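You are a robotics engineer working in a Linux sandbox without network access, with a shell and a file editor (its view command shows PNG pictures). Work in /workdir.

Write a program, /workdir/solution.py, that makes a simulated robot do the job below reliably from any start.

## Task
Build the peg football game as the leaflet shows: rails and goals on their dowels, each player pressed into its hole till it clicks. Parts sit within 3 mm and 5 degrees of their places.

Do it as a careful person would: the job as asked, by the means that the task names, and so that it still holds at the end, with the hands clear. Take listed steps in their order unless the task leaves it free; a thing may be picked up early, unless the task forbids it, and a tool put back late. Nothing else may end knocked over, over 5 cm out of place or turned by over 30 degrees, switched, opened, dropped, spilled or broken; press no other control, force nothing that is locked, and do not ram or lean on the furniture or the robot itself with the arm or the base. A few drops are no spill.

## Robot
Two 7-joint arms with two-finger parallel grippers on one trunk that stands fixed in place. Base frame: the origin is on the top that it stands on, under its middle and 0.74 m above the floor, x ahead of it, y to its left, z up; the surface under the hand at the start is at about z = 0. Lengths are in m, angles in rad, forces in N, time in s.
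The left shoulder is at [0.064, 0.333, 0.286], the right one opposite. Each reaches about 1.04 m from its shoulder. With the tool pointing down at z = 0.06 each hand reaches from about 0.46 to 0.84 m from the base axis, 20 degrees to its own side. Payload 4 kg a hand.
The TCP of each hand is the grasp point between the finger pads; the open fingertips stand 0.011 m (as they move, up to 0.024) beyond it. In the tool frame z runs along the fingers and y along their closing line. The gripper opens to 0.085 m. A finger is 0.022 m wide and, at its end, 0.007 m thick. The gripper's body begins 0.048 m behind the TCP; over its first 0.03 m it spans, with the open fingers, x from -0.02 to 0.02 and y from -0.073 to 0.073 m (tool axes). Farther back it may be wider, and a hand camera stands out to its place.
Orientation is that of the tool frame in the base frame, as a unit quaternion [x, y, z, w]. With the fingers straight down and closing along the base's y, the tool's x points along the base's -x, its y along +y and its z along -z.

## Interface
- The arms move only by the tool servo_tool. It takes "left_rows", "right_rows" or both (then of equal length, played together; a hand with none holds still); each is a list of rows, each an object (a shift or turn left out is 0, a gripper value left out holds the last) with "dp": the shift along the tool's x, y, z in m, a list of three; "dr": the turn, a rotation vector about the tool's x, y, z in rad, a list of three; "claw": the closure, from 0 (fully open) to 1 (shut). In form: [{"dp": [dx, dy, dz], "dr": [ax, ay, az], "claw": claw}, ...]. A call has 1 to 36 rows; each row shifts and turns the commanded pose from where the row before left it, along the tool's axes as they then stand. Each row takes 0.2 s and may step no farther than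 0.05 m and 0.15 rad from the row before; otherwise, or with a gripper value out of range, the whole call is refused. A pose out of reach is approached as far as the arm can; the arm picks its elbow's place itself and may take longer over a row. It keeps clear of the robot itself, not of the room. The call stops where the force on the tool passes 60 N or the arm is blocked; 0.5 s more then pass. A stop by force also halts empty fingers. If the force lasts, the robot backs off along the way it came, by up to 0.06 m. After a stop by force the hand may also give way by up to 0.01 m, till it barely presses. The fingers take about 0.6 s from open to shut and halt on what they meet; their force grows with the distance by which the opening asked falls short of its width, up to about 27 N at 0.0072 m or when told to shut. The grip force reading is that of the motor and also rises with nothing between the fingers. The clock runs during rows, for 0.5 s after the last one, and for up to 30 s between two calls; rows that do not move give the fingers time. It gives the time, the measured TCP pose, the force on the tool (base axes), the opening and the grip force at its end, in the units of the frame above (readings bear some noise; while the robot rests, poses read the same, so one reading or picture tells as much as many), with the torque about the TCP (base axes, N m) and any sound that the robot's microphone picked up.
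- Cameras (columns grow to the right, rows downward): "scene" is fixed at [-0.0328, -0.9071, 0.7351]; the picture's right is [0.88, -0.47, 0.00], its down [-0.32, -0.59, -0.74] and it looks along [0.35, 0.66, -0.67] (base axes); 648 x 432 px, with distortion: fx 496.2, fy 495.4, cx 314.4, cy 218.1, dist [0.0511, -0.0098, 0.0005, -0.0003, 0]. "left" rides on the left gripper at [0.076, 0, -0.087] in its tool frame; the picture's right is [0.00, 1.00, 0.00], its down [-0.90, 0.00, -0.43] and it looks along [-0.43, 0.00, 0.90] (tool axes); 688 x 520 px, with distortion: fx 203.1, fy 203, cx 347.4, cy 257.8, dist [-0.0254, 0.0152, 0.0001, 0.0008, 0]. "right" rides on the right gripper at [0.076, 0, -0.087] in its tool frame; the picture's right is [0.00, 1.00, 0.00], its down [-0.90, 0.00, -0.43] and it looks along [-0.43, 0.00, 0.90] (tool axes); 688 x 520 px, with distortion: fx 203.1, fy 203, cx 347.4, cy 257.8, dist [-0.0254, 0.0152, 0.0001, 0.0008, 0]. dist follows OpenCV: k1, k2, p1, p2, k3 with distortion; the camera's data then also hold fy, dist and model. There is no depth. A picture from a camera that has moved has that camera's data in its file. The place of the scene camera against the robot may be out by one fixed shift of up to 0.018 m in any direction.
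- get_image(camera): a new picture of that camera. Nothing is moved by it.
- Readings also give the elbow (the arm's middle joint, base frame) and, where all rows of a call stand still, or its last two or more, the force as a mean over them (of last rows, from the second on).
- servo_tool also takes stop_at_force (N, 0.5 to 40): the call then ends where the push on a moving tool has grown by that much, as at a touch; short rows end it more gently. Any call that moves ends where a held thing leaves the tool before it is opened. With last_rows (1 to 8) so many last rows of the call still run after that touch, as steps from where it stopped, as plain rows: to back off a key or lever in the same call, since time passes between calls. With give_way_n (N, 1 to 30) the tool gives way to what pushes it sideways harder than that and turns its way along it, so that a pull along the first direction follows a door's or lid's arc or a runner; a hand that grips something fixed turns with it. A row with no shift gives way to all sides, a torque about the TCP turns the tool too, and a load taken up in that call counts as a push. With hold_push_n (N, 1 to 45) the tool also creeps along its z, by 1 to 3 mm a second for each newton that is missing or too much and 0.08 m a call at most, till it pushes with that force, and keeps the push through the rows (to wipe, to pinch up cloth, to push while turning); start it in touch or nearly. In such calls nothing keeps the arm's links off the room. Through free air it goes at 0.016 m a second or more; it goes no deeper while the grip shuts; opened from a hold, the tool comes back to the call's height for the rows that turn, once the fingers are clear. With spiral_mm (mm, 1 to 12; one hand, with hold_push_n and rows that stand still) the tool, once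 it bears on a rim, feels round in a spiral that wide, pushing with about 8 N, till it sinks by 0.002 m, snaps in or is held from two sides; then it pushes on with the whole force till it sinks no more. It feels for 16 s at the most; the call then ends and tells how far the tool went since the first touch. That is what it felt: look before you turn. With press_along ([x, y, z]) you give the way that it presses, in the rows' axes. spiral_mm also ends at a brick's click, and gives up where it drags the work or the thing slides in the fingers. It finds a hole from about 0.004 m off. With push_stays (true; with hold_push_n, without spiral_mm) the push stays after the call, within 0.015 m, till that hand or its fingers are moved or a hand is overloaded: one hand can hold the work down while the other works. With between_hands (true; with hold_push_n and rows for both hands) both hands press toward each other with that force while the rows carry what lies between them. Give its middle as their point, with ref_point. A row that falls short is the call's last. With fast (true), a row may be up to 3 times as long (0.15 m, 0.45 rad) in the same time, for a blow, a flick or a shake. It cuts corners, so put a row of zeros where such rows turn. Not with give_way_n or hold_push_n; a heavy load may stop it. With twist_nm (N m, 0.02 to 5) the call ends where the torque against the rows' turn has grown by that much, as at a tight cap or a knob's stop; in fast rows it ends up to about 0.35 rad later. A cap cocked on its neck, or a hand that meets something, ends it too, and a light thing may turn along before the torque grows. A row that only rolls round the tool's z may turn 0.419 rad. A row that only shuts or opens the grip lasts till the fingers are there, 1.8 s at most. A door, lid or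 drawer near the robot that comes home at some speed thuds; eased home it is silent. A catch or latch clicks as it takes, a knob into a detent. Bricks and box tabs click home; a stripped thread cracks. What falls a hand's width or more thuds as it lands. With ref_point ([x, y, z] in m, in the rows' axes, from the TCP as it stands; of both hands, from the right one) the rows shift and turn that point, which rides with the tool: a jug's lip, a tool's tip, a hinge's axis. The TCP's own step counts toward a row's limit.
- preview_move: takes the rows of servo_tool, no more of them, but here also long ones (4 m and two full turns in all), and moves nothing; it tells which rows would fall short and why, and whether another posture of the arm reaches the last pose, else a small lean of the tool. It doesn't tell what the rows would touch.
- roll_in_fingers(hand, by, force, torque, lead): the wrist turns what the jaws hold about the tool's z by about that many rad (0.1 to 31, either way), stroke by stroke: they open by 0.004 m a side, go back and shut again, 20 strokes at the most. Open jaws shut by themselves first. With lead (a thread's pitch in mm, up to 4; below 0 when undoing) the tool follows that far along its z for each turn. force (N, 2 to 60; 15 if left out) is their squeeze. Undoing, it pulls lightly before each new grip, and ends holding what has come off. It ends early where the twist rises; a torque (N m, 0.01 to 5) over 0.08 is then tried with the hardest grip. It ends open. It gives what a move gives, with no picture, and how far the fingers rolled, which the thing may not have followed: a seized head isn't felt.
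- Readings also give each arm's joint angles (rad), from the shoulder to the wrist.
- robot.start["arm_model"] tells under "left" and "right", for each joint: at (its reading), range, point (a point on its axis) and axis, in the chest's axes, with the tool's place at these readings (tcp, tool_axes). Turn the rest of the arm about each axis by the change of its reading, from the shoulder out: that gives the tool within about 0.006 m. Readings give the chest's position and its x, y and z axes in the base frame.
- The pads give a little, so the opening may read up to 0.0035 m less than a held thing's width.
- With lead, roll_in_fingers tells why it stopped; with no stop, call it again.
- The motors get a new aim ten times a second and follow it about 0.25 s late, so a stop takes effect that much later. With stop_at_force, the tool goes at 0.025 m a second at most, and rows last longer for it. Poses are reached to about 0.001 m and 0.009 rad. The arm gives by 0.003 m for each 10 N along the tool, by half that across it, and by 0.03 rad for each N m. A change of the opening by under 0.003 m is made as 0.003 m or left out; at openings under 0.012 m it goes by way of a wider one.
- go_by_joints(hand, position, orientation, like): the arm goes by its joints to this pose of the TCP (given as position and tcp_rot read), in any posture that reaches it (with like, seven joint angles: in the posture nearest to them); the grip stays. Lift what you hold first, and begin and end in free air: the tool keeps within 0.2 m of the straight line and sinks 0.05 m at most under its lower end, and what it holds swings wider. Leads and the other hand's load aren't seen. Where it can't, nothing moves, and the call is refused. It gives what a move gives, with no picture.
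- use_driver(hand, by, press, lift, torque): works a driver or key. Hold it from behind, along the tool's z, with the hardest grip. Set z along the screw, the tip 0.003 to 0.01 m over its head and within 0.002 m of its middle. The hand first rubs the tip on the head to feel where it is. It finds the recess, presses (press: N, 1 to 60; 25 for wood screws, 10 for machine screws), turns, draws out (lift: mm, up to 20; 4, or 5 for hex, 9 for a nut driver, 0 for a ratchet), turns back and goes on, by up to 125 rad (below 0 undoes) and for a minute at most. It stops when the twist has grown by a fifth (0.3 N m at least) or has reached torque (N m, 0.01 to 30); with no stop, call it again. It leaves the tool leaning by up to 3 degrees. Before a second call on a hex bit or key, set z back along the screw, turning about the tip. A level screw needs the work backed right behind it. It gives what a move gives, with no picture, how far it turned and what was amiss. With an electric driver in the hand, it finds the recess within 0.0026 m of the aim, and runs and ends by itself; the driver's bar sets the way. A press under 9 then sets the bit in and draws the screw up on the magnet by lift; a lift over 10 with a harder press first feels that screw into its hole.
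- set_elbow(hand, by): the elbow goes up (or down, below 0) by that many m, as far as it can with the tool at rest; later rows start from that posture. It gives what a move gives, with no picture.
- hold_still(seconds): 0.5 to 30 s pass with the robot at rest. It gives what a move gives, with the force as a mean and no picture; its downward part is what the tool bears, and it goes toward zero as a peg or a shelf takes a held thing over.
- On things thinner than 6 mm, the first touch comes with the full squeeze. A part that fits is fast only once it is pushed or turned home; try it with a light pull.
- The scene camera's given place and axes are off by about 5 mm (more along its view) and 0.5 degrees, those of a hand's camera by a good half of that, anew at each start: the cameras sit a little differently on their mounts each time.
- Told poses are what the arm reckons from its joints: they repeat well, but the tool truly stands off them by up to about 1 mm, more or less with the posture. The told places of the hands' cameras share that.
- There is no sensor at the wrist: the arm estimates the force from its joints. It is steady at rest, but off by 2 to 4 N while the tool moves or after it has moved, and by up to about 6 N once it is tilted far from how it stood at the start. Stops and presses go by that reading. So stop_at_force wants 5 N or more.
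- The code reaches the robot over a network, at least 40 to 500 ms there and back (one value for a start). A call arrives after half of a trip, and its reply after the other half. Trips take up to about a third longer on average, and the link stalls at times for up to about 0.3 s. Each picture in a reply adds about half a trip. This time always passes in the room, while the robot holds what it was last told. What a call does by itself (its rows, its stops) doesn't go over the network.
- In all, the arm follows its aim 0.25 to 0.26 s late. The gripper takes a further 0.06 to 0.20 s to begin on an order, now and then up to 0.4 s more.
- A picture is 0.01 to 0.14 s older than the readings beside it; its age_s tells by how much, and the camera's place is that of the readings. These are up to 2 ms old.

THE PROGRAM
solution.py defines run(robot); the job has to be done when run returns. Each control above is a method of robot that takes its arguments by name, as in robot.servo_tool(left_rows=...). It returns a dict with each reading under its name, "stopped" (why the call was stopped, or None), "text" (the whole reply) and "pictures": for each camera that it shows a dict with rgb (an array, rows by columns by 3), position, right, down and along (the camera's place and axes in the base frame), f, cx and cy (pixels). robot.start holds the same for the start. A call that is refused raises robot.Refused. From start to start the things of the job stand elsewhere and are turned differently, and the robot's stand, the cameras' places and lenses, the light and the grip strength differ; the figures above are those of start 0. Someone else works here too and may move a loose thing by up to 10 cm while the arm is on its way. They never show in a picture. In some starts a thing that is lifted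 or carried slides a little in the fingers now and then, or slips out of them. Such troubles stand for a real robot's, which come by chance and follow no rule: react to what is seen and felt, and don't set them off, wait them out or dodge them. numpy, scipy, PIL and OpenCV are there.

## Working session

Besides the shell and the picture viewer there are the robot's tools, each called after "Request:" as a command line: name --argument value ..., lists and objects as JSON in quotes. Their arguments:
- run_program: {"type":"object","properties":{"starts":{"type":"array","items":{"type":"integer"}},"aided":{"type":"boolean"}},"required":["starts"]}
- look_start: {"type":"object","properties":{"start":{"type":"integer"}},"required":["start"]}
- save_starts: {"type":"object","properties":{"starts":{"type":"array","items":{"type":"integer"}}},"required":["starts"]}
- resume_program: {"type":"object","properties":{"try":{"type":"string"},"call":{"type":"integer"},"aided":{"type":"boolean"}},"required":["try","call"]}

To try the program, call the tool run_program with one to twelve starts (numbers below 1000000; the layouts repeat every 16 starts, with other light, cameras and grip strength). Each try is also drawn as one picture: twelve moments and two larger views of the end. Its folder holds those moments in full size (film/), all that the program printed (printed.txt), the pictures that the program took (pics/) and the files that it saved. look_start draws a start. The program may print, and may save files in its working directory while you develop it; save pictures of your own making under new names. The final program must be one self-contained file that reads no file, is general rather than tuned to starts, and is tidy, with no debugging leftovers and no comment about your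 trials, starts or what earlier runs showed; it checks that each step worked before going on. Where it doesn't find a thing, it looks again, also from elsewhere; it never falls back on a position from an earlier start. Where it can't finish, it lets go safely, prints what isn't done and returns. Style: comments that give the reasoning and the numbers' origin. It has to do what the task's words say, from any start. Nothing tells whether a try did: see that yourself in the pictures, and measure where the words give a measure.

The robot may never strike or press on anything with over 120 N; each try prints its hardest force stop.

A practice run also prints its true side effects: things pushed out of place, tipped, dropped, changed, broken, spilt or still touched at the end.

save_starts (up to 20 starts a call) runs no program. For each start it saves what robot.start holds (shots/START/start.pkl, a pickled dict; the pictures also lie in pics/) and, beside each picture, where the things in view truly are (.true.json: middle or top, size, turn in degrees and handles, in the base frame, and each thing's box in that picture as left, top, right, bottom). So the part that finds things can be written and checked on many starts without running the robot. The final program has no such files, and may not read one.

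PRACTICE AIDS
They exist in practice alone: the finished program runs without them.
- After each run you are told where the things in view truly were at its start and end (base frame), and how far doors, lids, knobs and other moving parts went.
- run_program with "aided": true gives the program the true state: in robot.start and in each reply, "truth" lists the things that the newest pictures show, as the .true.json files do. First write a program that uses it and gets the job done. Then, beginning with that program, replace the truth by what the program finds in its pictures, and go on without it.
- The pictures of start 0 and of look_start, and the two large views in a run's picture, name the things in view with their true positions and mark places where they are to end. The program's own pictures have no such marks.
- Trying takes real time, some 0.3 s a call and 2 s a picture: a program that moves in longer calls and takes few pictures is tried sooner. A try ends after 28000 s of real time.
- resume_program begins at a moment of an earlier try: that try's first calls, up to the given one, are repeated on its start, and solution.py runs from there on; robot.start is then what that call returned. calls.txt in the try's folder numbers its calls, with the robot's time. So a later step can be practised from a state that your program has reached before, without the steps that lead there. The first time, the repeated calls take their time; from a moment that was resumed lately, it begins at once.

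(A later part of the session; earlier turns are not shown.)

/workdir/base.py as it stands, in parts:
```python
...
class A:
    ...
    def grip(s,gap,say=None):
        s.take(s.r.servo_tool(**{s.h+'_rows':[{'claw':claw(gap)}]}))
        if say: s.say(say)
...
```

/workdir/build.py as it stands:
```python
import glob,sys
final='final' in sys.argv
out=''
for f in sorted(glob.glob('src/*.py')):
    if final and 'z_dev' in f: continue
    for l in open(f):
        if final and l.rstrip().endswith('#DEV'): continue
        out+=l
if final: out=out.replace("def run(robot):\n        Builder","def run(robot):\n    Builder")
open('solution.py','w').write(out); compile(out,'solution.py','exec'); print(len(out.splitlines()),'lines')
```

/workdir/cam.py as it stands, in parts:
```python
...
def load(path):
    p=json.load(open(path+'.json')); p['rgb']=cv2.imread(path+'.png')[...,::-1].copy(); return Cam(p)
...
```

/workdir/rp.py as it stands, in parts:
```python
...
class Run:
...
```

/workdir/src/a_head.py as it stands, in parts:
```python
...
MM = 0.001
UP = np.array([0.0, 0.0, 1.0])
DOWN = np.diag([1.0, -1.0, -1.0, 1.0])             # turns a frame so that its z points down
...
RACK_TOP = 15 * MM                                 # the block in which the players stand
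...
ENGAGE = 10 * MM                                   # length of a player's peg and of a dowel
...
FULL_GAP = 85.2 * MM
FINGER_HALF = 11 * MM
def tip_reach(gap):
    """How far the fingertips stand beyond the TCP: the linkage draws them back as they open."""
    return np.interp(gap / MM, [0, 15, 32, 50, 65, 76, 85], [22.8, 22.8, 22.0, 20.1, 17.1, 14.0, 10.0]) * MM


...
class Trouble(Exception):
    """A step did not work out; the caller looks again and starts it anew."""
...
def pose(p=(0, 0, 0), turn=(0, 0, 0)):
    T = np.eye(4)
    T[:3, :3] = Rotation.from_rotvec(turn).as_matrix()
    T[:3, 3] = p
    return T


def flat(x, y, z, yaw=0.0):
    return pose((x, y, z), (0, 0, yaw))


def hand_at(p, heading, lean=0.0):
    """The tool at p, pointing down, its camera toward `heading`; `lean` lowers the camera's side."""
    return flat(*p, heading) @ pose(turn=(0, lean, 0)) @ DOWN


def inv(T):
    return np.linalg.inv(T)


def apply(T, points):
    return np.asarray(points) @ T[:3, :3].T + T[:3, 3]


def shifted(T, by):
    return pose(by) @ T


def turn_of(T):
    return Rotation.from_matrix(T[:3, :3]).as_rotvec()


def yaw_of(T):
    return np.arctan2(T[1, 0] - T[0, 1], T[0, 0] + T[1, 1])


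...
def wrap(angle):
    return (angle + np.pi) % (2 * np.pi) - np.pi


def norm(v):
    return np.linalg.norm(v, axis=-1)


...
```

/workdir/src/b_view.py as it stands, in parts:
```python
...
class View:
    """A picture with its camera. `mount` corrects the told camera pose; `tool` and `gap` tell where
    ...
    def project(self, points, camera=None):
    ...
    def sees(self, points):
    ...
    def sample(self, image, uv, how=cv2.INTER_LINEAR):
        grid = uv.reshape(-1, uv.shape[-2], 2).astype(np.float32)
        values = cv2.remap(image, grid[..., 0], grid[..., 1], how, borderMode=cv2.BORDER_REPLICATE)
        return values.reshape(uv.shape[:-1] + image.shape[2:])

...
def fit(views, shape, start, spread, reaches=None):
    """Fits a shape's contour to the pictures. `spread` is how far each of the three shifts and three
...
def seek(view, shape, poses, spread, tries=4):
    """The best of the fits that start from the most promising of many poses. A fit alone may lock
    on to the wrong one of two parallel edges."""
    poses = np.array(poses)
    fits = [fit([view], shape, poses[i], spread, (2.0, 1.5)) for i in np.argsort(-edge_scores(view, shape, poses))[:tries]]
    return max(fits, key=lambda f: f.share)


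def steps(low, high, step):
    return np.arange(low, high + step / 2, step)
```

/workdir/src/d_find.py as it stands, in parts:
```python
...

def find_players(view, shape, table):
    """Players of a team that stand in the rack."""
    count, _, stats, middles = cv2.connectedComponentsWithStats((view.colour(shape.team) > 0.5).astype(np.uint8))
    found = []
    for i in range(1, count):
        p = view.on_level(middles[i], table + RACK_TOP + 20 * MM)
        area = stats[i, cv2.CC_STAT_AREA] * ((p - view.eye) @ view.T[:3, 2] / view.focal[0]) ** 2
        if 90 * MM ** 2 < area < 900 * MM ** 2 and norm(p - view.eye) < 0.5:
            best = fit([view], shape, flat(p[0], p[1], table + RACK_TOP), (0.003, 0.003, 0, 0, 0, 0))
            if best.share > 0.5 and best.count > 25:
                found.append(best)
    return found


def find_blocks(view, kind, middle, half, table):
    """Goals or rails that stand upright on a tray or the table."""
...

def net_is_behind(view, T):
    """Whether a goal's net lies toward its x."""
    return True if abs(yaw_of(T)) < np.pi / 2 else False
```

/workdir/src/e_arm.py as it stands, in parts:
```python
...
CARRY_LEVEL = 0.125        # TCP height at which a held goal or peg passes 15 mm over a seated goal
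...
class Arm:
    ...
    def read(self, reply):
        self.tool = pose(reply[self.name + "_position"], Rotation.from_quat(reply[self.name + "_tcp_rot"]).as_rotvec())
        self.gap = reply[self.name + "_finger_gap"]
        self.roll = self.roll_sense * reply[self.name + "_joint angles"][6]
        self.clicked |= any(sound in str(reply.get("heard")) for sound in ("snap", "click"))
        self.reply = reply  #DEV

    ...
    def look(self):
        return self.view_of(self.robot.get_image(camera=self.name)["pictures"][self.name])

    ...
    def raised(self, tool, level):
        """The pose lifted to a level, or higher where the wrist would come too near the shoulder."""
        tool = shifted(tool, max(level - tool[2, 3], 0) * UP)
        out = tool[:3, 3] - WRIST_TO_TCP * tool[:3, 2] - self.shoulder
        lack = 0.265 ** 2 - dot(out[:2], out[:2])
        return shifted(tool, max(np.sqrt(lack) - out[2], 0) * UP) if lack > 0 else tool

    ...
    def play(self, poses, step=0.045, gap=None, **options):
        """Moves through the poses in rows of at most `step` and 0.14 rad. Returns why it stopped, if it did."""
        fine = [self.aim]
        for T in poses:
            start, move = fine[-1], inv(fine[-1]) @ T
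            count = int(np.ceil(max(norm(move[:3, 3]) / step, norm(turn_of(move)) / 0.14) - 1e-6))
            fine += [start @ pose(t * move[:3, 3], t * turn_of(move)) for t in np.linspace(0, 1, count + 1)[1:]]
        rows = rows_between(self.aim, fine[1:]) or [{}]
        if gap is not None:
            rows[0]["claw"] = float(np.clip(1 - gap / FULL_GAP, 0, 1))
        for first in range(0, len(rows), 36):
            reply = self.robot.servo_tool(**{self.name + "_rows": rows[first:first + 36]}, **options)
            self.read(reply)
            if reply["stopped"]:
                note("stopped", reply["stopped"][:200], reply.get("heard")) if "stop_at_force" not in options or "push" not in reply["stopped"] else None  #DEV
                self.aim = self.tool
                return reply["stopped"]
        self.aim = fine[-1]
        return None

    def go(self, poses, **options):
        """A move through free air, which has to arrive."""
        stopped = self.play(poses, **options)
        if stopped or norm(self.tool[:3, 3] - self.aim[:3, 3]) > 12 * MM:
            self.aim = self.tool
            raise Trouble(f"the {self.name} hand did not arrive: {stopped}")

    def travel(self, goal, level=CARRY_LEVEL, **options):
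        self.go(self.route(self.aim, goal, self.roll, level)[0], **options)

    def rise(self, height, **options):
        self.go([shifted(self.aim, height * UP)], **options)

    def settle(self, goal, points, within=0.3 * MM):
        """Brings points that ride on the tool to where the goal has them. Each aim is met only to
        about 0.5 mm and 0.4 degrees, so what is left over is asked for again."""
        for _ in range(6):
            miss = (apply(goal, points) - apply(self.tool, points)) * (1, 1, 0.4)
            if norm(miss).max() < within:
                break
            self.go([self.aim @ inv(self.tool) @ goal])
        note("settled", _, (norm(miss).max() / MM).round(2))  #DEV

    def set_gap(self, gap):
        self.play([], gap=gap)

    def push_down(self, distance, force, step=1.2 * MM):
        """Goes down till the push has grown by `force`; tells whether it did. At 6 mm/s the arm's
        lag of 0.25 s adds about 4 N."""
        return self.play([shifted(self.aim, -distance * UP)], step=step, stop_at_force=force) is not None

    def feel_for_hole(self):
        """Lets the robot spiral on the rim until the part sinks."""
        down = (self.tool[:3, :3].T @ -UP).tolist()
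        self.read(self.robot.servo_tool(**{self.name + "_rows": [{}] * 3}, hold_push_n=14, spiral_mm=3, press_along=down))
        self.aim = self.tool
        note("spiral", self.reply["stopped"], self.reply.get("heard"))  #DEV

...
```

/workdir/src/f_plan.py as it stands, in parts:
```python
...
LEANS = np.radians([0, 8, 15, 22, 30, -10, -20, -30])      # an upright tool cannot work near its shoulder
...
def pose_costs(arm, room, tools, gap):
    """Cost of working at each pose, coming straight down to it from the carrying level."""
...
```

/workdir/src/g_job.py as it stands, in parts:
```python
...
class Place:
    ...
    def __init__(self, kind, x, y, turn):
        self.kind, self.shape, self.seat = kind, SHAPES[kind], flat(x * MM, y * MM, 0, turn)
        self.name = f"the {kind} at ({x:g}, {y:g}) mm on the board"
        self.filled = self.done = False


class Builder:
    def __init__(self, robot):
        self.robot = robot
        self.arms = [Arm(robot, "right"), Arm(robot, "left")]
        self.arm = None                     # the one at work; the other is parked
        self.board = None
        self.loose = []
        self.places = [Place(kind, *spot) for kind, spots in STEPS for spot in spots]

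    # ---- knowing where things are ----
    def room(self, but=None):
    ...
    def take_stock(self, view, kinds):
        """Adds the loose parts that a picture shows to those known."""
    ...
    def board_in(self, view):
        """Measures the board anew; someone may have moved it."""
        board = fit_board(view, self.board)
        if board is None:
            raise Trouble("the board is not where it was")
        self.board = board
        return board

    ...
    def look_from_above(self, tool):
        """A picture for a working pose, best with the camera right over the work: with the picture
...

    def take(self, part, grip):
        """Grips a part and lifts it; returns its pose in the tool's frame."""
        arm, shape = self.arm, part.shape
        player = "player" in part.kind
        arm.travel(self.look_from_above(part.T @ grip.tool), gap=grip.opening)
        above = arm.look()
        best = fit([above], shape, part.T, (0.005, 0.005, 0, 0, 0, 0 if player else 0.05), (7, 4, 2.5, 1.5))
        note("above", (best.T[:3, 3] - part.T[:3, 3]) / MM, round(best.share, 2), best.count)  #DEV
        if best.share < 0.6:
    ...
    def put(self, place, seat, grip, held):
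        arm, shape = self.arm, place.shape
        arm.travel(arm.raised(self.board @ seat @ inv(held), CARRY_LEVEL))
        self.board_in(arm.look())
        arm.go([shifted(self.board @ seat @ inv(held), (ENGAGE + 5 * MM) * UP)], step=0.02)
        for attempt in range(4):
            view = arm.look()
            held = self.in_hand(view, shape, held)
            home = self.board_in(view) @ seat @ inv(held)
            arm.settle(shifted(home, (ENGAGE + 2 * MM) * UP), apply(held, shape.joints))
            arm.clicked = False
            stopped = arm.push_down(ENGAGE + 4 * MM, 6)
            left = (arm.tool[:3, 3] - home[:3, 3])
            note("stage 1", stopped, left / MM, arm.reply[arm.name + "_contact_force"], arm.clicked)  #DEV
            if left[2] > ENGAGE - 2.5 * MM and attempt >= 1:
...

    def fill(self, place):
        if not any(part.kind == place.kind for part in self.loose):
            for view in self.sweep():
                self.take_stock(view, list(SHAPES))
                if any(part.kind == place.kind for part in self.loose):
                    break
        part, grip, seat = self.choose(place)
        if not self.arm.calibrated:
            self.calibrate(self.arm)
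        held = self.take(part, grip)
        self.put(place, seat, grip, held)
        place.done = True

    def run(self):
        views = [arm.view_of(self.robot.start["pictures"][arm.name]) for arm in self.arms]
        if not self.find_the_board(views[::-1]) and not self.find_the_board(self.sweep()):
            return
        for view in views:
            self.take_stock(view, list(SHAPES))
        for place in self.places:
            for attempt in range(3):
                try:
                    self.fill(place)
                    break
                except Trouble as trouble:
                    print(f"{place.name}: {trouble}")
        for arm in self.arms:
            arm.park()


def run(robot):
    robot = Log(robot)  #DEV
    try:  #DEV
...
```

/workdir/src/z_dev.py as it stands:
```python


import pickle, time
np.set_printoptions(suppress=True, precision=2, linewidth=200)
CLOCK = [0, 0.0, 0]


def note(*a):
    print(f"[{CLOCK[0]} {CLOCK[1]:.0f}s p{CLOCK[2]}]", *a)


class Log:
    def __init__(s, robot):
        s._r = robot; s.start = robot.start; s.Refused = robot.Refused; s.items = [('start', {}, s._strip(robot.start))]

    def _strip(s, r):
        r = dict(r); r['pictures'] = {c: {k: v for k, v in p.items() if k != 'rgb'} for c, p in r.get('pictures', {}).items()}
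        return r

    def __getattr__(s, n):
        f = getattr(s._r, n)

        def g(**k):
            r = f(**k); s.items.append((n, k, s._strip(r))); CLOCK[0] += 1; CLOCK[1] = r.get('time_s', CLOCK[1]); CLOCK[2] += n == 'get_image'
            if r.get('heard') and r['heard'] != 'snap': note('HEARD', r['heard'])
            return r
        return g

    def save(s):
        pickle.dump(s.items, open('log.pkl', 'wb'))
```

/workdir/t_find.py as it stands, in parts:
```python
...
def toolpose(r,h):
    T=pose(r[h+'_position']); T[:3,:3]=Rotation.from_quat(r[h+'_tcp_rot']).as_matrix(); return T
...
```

View /workdir/v/a.png

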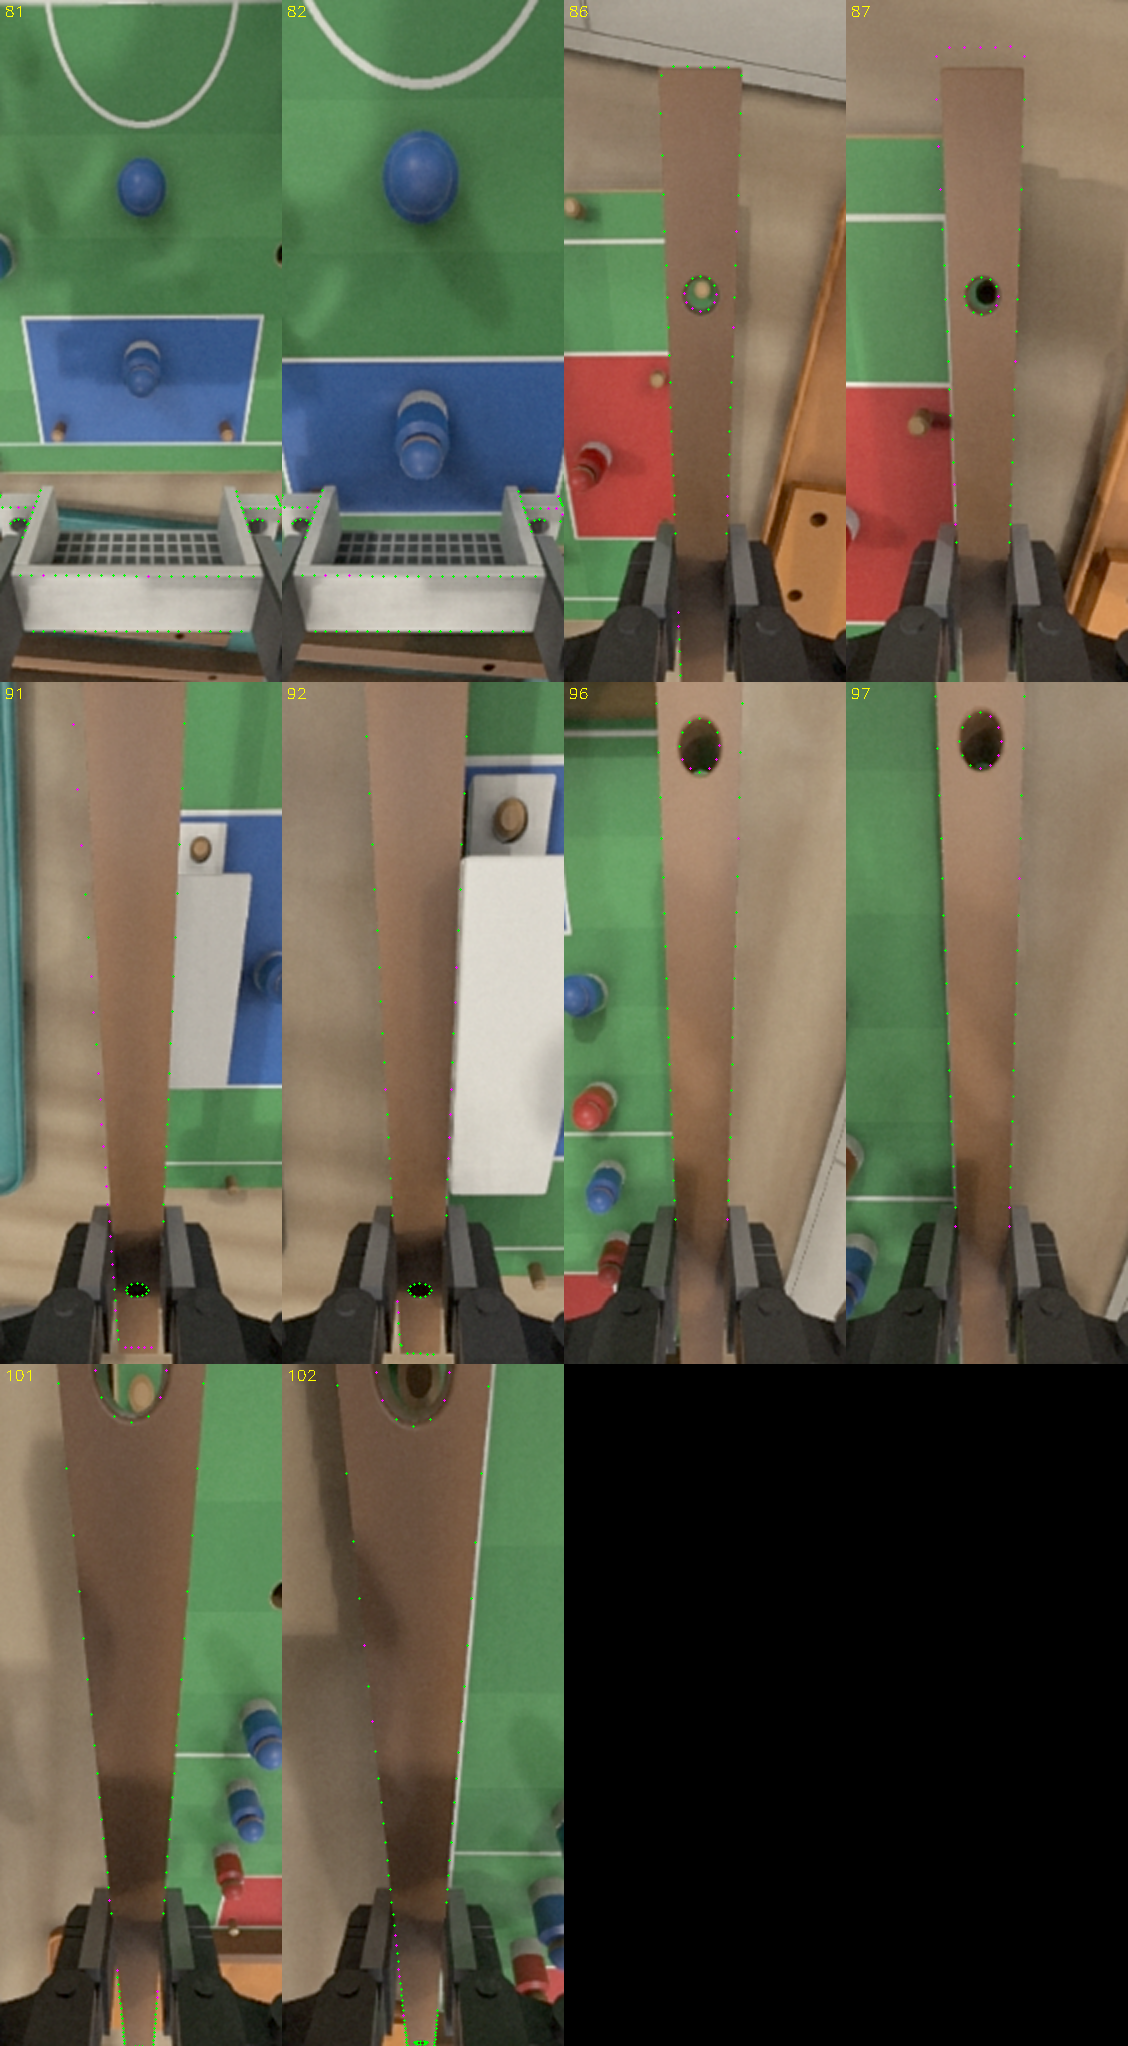

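```bash
cd /workdir && python3 - <<'E'
p='src/e_arm.py'; s=open(p).read()
a=s.index('    def settle('); b=s.index('    def set_gap(')
s=s[:a]+'''    def settle(self, goal, points, within=0.55 * MM):
        """Brings points that ride on the tool to where the goal has them. Each aim is met with a
        fresh error of about 0.5 mm and 0.3 degrees, so only half of a small miss is asked for again."""
        for _ in range(5):
            miss = norm((apply(goal, points) - apply(self.tool, points)) * (1, 1, 0.4)).max()
            if miss < within:
                break
            rest = inv(self.tool) @ goal
            share = 1.0 if miss > 1.5 * MM else 0.5
            self.go([self.aim @ pose(share * rest[:3, 3], share * turn_of(rest))])
        note("settled", _, (miss / MM).round(2))  #DEV

'''+s[b:]
a=s.index('    def feel_for_hole(')
s=s[:a]+'''    def press_straight(self, goal, force, depth):
        """Presses down in steps of 2 mm (5 N) till it clicks, the push reaches `force` or the tool
        is `depth` above the goal. The loaded arm bends sideways, which would cock a peg by several
        degrees and jam it, so each step also steers back over the goal."""
        for _ in range(25):
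            if self.clicked or self.force[2] > force or self.tool[2, 3] < goal[2, 3] + depth:
                break
            drift = (goal[:3, 3] - self.tool[:3, 3]) * (1, 1, 0)
            down = 2 * MM * (norm(drift) < 1.5 * MM or _ % 3 == 2)
            if self.play([shifted(self.aim, 0.7 * drift - down * UP)]):
                break
            trace.append(((self.tool[:3, 3] - goal[:3, 3]) / MM).round(1).tolist() + [self.force[2]])  #DEV
        note("press", *trace, self.clicked); trace.clear()  #DEV

'''+s[a:]
s=s.replace('''        self.roll = self''','''        self.force = np.array(reply[self.name + "_contact_force"])
        self.roll = self''')
s=s.replace('hold_push_n=14','hold_push_n=8')
s=s.replace('"push" not in reply["stopped"]','"force on the tool changed" not in reply["stopped"]')
open(p,'w').write(s)

p='src/z_dev.py'; s=open(p).read()
s=s.replace('CLOCK = [0, 0.0, 0]','CLOCK = [0, 0.0, 0]\ntrace = []')
open(p,'w').write(s)

p='src/d_find.py'; s=open(p).read()
a=s.index('def net_is_behind')
s=s[:a]+'''def facing(view, T):
    """A goal's pose with its x toward the net, or None if neither broad side is in sight. The back
    is plain white; through the open side show the dark net and the floor."""
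    eye = apply(inv(T), view.eye)
    side = np.sign(eye[0])
    points = apply(T, np.array([(11 * side, y, z) for y in range(-18, 19, 3) for z in range(8, 33, 4)]) * MM)
    if abs(eye[0]) - 11 * MM < 0.2 * norm(eye) or not view.sees(points).all():
        return None
    spread = np.log(view.sample(view.rgb, view.project(points)) + 8)
    plain = np.ptp(spread, axis=1).mean() < 0.3 and spread[:, 1].std() < 0.15
    note("facing", np.ptp(spread, axis=1).mean(), spread[:, 1].std(), side)  #DEV
    return T if plain == (side > 0) else T @ flat(0, 0, 0, np.pi)
'''
s=s.replace('''            best = fit([view], shape, flat(p[0], p[1], table + RACK_TOP), (0.003, 0.003, 0, 0, 0, 0))
''','''            best = seek_near(view, shape, flat(p[0], p[1], table + RACK_TOP))
''')
s=s.replace('''def find_players(''','''def seek_near(view, shape, T):
    """A standing part within 8 mm of a pose."""
    round_ = isinstance(shape, Player)
    turns = [0] if round_ else steps(-2, 2, 1) * 2 * MM / norm(shape.joints[0])
    poses = [T @ flat(x, y, 0, turn) for turn in turns for x in steps(-8, 8, 1) * MM for y in steps(-8, 8, 1) * MM]
    return seek(view, shape, poses, (2 * MM, 2 * MM, 0, 0, 0, 0 if round_ else 0.02))


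def find_players(''')
s=s.replace('''            found.append(best)
    kept = []''','''            if goal and facing(view, best.T) is not None:
                best.T = facing(view, best.T)
            found.append(best)
    kept = []''')
open(p,'w').write(s)

p='src/g_job.py'; s=open(p).read()
a=s.index('    def take(self'); b=s.index('    def fill(')
s=s[:a]+'''    def confirm(self, part):
        """Looks whether a part still stands where it was seen, and measures it anew."""
        view = self.arm.look()
        best = seek_near(view, part.shape, part.T)
        note("confirm", (best.T[:3, 3] - part.T[:3, 3]) / MM, round(best.share, 2), best.count)  #DEV
        if best.share < 0.7:
            self.loose.remove(part)
            self.arm.go([self.arm.raised(self.arm.aim, 0.17)])
            self.take_stock(self.arm.look(), [part.kind])
            raise Trouble(f"the {part.kind} is not where it was")
        part.T = best.T
        return view

    def take(self, part, grip):
        """Grips a part and lifts it; returns its pose in the tool's frame. Someone may move it at
        any time, so it is looked at from above, just over its top and between the fingers."""
        arm, shape = self.arm, part.shape
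        player = "player" in part.kind
        arm.travel(self.look_from_above(part.T @ grip.tool), gap=grip.opening)
        above = self.confirm(part)
        if player:
            self.take_stock(above, ["red player", "blue player"])
        arm.travel(shifted(part.T @ grip.tool, (shape.tops[0, 2] + 6 * MM) * UP), level=0)
        view = self.confirm(part)
        if part.kind == "goal" and facing(view, part.T) is not part.T:
            part.T = part.T @ flat(0, 0, 0, np.pi)
            raise Trouble("the goal faces the other way")
        arm.settle(shifted(part.T @ grip.tool, (shape.tops[0, 2] + 6 * MM) * UP), np.zeros((1, 3)), 1.2 * MM)
        if arm.play([part.T @ grip.tool], step=0.005, stop_at_force=8):
            arm.rise(0.05)
            raise Trouble("the fingers met something")
        view = arm.look()
        best = fit([above, view], shape, part.T, (0.002, 0.002, 0.001, 0, 0, 0 if player else 0.02), (2.5, 1.5))
        close = fit([view], shape, best.T, (0.001, 0.001, 0, 0, 0, 0 if player else 0.01), (1.5,))
        note("both", (best.T[:3, 3] - part.T[:3, 3]) / MM, round(best.share, 2), round(close.share, 2), best.T[:3, 3] / MM, (close.T[:3, 3] - best.T[:3, 3]) / MM)  #DEV
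        if close.share < 0.65:
            arm.rise(0.05)
            raise Trouble(f"the {part.kind} moved")
        part.T = close.T
        arm.settle(part.T @ grip.tool, np.zeros((1, 3)), 1.0 * MM)
        arm.set_gap(0)
        held = inv(arm.tool) @ part.T
        note("gripped", arm.gap / MM, arm.force, held[:3, 3] / MM)  #DEV
        if abs(arm.gap - grip.width) > 3.5 * MM:
            arm.set_gap(grip.opening)
            arm.rise(0.05)
            raise Trouble("the fingers closed on nothing")
        self.loose.remove(part)
        self.carrying = grip
        arm.rise(0.016, step=0.005)
        # The closing fingers have centred the part and squared it to their pads.
        return pose(held[:3, 3] * (1, 0, 1), turn_of(inv(grip.tool)))

    # ---- putting it in ----

    def in_hand(self, view, shape, held):
        """The held part's pose in the tool's frame. It may have slid down the pads, and turned
        between them. One camera can hardly tell a player's slide from a shift toward the fingers'
        far side, nor see a rail's height and pitch; so small changes count as shifts, large ones
        as slides, and a rail is left to level itself on the dowels."""
        arm = self.arm
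        if arm.gap < self.carrying.width - 3.5 * MM:
            raise Trouble("the part slipped out of the fingers")
        T = arm.tool @ held
        pads = pose(apply(held, [0, 0, 0]) * 0) @ inv(held) @ pose((0, 0, 0.012)) @ pose(turn=turn_of(held))
        if len(shape.turns) == 2:
            best = fit([view], shape, T, (0.2 * MM, 0.4 * MM, 3 * MM, 0, 0.03, 0.005), (2.5, 1.5))
            change = inv(T) @ best.T
            new = T @ flat(0, change[1, 3], 0, yaw_of(change))
        else:
            poses = [T @ pads @ pose((0, 0, -slide), (0, pitch, 0)) @ inv(pads)
                     for slide in steps(-1, 14, 1) * MM for pitch in np.radians(steps(-12, 12, 3))]
            best = seek(view, shape, poses, (0.4 * MM, 0.4 * MM, 3 * MM, 0.005, 0.03, 0.005))
            if abs(best.T[2, 3] - T[2, 3]) < 1.3 * MM:
                best = fit([view], shape, shifted(best.T, (T[2, 3] - best.T[2, 3]) * UP), (MM, 0.4 * MM, 0.3 * MM, 0.005, 0.02, 0.005), (2, 1.5))
            new = best.T
        change = inv(T) @ best.T  #DEV
        note("in hand", change[:3, 3] / MM, np.degrees(turn_of(change)), round(best.share, 2), best.count, arm.gap / MM)  #DEV
        return inv(arm.tool) @ new if best.share > 0.6 else held

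    def put(self, place, seat, grip, held):
        """Feels the held part onto its dowels or into its hole, pushes it down and lets go."""
        arm, shape = self.arm, place.shape
        # A side rail meets the end rails' tops before its dowels.
        entry = 20 * MM if place.kind == "side rail" else ENGAGE
        arm.travel(arm.raised(self.board @ seat @ inv(held), CARRY_LEVEL))
        view = arm.look()
        held = self.in_hand(view, shape, held)
        arm.go([shifted(self.board_in(view) @ seat @ inv(held), (entry + 6 * MM) * UP)], step=0.025)
        for attempt in range(4):
            view = arm.look()
            held = self.in_hand(view, shape, held)
            home = self.board_in(view) @ seat @ inv(held)
            arm.settle(shifted(home, (entry + 4 * MM) * UP), apply(held, shape.joints))
            arm.clicked = False
            arm.push_down(entry + 8 * MM, 6, 1.5 * MM)
            left = arm.tool[2, 3] - home[2, 3]
            note("stage 1", (arm.tool[:3, 3] - home[:3, 3]) / MM, arm.force, arm.clicked)  #DEV
            if left > ENGAGE - 1.4 * MM and attempt >= 1:
                arm.feel_for_hole()
                left = arm.tool[2, 3] - home[2, 3]
                note("after spiral", (arm.tool[:3, 3] - home[:3, 3]) / MM)  #DEV
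            if left < ENGAGE - 1.4 * MM:
                break
            arm.go([shifted(arm.aim, 5 * MM * UP)])
        else:
            note("NOT IN")  #DEV
        if "player" in place.kind:
            arm.press_straight(home, 25, -1.5 * MM)
        elif left > 1.5 * MM:
            arm.push_down(left + 6 * MM, 12)
            note("stage 2", (arm.tool[:3, 3] - home[:3, 3]) / MM, arm.force, arm.clicked)  #DEV
        place.clicked = arm.clicked
        # The arm is unloaded first, or it would spring down as the fingers open.
        arm.go([shifted(arm.aim, (arm.tool[:3, 3] - arm.aim[:3, 3]))])
        arm.set_gap(grip.opening)
        self.carrying, place.filled = None, True
        place.seen = self.standing(arm.look(), place)
        arm.rise(shape.tops[0, 2] + 6 * MM)

    def standing(self, view, place):
        """The pose, in its seat's frame, of the part that stands on a place; None if none does."""
        seat = self.board_in(view) @ place.seat
        if len(place.shape.turns) == 2:
            best = fit([view], place.shape, seat, (MM, MM, MM, 0, 0.01, 0.01), (2.5, 1.5))
        else:
            leans = np.radians(steps(-8, 8, 2)) if "player" in place.kind else [0]
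            poses = [seat @ pose((0, 0, z - ENGAGE), (a, b, 0)) @ pose(ENGAGE * UP) for z in steps(0, 10, 1) * MM for a in leans for b in leans]
            best = seek(view, place.shape, poses, (0.4 * MM, 0.4 * MM, 2 * MM, 0.04, 0.04, 0.005))
        T = inv(seat) @ best.T
        note("seat", T[:3, 3] / MM, np.degrees(turn_of(T)), round(best.share, 2), best.count)  #DEV
        return T if best.share > 0.6 else None

    def pressing_pose(self, place, spot):
        """The shut fingertips on a spot. A leaning tool touches it with the tips' low edge."""
        arm = self.arm
        options = [(heading, lean) for lean in LEANS for heading in np.radians(np.arange(0, 360, 15))]
        tools = [hand_at(spot, heading, lean) @ pose((-np.sign(lean) * (FINGER_HALF - 0.5 * MM) * (abs(lean) > 0.2), 0, -tip_reach(0)))
                 for heading, lean in options]
        extra = [8 * lean ** 2 + 0.1 * abs(wrap(heading - yaw_of(arm.tool @ DOWN))) for heading, lean in options]
        costs = pose_costs(arm, self.room(place), tools, 0) + extra
        note("pressing pose", np.degrees(options[int(costs.argmin())]), round(costs.min(), 2))  #DEV
        return tools[int(costs.argmin())]

    def press(self, place):
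        """Presses a part home with the shut fingertips, which take more force than the pads' friction."""
        arm, seat = self.arm, self.board @ place.seat
        heights = []
        for top in place.shape.tops:
            home = self.pressing_pose(place, apply(seat, top))
            # A player that leans is met where its head is, and drawn upright.
            off = (apply(seat @ place.seen, top) - apply(seat, top)) * (1, 1, 0) * ("player" in place.kind)
            arm.travel(shifted(home, off + 0.014 * UP), level=0.1, gap=0)
            arm.clicked = False
            if "player" in place.kind:
                arm.settle(shifted(home, off + 0.012 * UP), np.zeros((1, 3)))
                arm.push_down(0.018, 6)
                arm.press_straight(shifted(arm.tool, -off) @ pose() if False else pose(np.append(arm.tool[:2, 3] - off[:2], home[2, 3])), 45, -0.003)
                place.clicked |= arm.clicked
            else:
                arm.push_down(0.025, 15, 2 * MM)
            heights.append(arm.tool[2, 3] - home[2, 3])
            note("pressed", (arm.tool[:3, 3] - home[:3, 3]) / MM, arm.force, arm.clicked)  #DEV
            arm.go([shifted(home, 0.02 * UP)])
        return max(heights)

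'''+s[b:]
s=s.replace('''        self.put(place, seat, grip, held)
        place.done = True
''','''        self.put(place, seat, grip, held)
        if place.seen is None:
            place.filled = False
            raise Trouble("the part does not stand on its place")
        if "player" in place.kind:
            for attempt in range(3):
                if place.clicked:
                    break
                self.press(place)
                place.seen = self.standing(self.arm.look(), place)
                if place.seen is None:
                    break
        elif "rail" in place.kind or place.seen[2, 3] > 1.2 * MM:
            self.press(place)
        place.done = True
''')
s=s.replace('''                    print(f"{place.name}: {trouble}")
''','''                    print(f"{place.name}: {trouble}")
                    if self.carrying:
                        note("LOST OR STUCK", self.arm.gap, self.arm.tool[:3, 3], self.arm.reply.get("truth"))  #DEV
                        self.arm.go([self.arm.raised(self.arm.aim, 0.2)], gap=FULL_GAP if self.arm.gap < 0.005 else None)  #DEV
                        self.arm.look()  #DEV
                        self.carrying = None
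''')
s=s.replace('''        self.loose = []
''','''        self.loose = []
        self.carrying = None                # the grip in which the hand holds a part
''')
s=s.replace("self.filled = self.done = False","self.filled = self.clicked = self.done = False\n        self.seen = None                    # the part's pose in the seat's frame")
s=s.replace("for attempt in range(3):\n                try:","for attempt in range(4):\n                try:")
open(p,'w').write(s)
E
python3 build.py
cat > t2.py <<'E'
from rp import *
from truth import things
from t_find import toolpose
for i in range(16):
    r=pickle.load(open(f'shots/{i}/start.pkl','rb'))
    v=View(r['pictures']['right'],tool=toolpose(r,'right'))
    print(i,[(f.T[:2,3].round(3).tolist(),round(np.degrees(yaw_of(f.T))),round(f.share,2)) for f in find_blocks(v,'goal',v.eye,0.3,0)])
R=Run('007')
for p in (74,75,78,79,80):
    v=R.view(p); print(p,[(f.T[:2,3].round(3).tolist(),round(np.degrees(yaw_of(f.T))),round(f.share,2)) for f in find_blocks(v,'goal',v.eye,0.2,0)])
E
sed -i 's/^exec(.*/exec("".join(open(f).read() for f in sorted(glob.glob("src\/[a-z]_*.py"))))/' t_find.py; python3 t2.py | uniq
```

```text
1282 lines
[0 0s p0] facing 0.17400609 0.070974804 1.0
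0 [([0.375, -0.51], -180, np.float64(0.99)), ([0.436, -0.51], 179, np.float64(0.91)), ([0.596, -0.218], -89, np.float64(0.51))]
1 [([0.371, -0.508], 180, np.float64(0.95)), ([0.431, -0.508], -180, np.float64(0.9))]
2 [([0.436, -0.514], 179, np.float64(0.96)), ([0.376, -0.514], 180, np.float64(0.95))]
[0 0s p0] facing 0.8018549 0.06278267 1.0
[0 0s p0] facing 0.4078951 0.4891157 -1.0
3 [([0.374, -0.508], 180, np.float64(0.97)), ([0.434, -0.508], 0, np.float64(0.87)), ([0.538, -0.178], 104, np.float64(0.53))]
4 [([0.435, -0.508], -180, np.float64(0.94)), ([0.375, -0.508], -180, np.float64(0.88))]
5 [([0.378, -0.498], 180, np.float64(0.97)), ([0.438, -0.498], 178, np.float64(0.81))]
[0 0s p0] facing 0.6841243 0.11942697 1.0
6 [([0.373, -0.504], 177, np.float64(0.9)), ([0.433, -0.506], -3, np.float64(0.78))]
[0 0s p0] facing 0.2362978 0.27857438 1.0
7 [([0.375, -0.513], -180, np.float64(0.93)), ([0.434, -0.513], 180, np.float64(0.82)), ([0.551, -0.175], -14, np.float64(0.53))]
[0 0s p0] facing 0.70167404 0.08927886 1.0
8 [([0.375, -0.509], 180, np.float64(0.9)), ([0.435, -0.509], 0, np.float64(0.83))]
9 [([0.377, -0.512], 180, np.float64(0.91)), ([0.437, -0.512], 179, np.float64(0.79))]
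10 [([0.38, -0.211], -180, np.float64(0.99)), ([0.439, -0.21], 180, np.float64(0.9))]
11 [([0.379, -0.21], -179, np.float64(0.94)), ([0.438, -0.21], 179, np.float64(0.88))]
12 [([0.374, -0.514], 180, np.float64(0.93)), ([0.434, -0.514], 180, np.float64(0.87))]
[0 0s p0] facing 0.7441222 0.118537344 1.0
[0 0s p0] facing 0.2810268 0.4694075 1.0
13 [([0.374, -0.499], -179, np.float64(0.95)), ([0.433, -0.497], 2, np.float64(0.85)), ([0.526, -0.184], 86, np.float64(0.52))]
[0 0s p0] facing 0.7273015 0.12600307 1.0
[0 0s p0] facing 0.14718024 0.29635206 -1.0
14 [([0.374, -0.514], -180, np.float64(0.86)), ([0.434, -0.514], 0, np.float64(0.84)), ([0.601, -0.333], 88, np.float64(0.54))]
15 [([0.378, -0.509], 180, np.float64(0.95)), ([0.439, -0.509], 179, np.float64(0.92))]
[0 0s p0] facing 0.9669183 0.08283133 1.0
74 [([0.376, -0.51], 180, np.float64(0.98)), ([0.437, -0.51], 0, np.float64(0.95))]
[0 0s p0] facing 0.9655419 0.123636805 1.0
75 [([0.377, -0.509], 180, np.float64(0.98)), ([0.437, -0.51], 0, np.float64(0.75))]
[0 0s p0] facing 0.30024692 0.062437277 -1.0
78 [([0.437, -0.51], 180, np.float64(0.98)), ([0.363, -0.561], 176, np.float64(0.94))]
79 [([0.363, -0.56], 176, np.float64(0.89)), ([0.437, -0.51], 179, np.float64(0.88))]
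[0 0s p0] facing 0.7573884 0.2659443 1.0
80 [([0.437, -0.51], 0, np.float64(0.98)), ([0.364, -0.561], 176, np.float64(0.77))]
```

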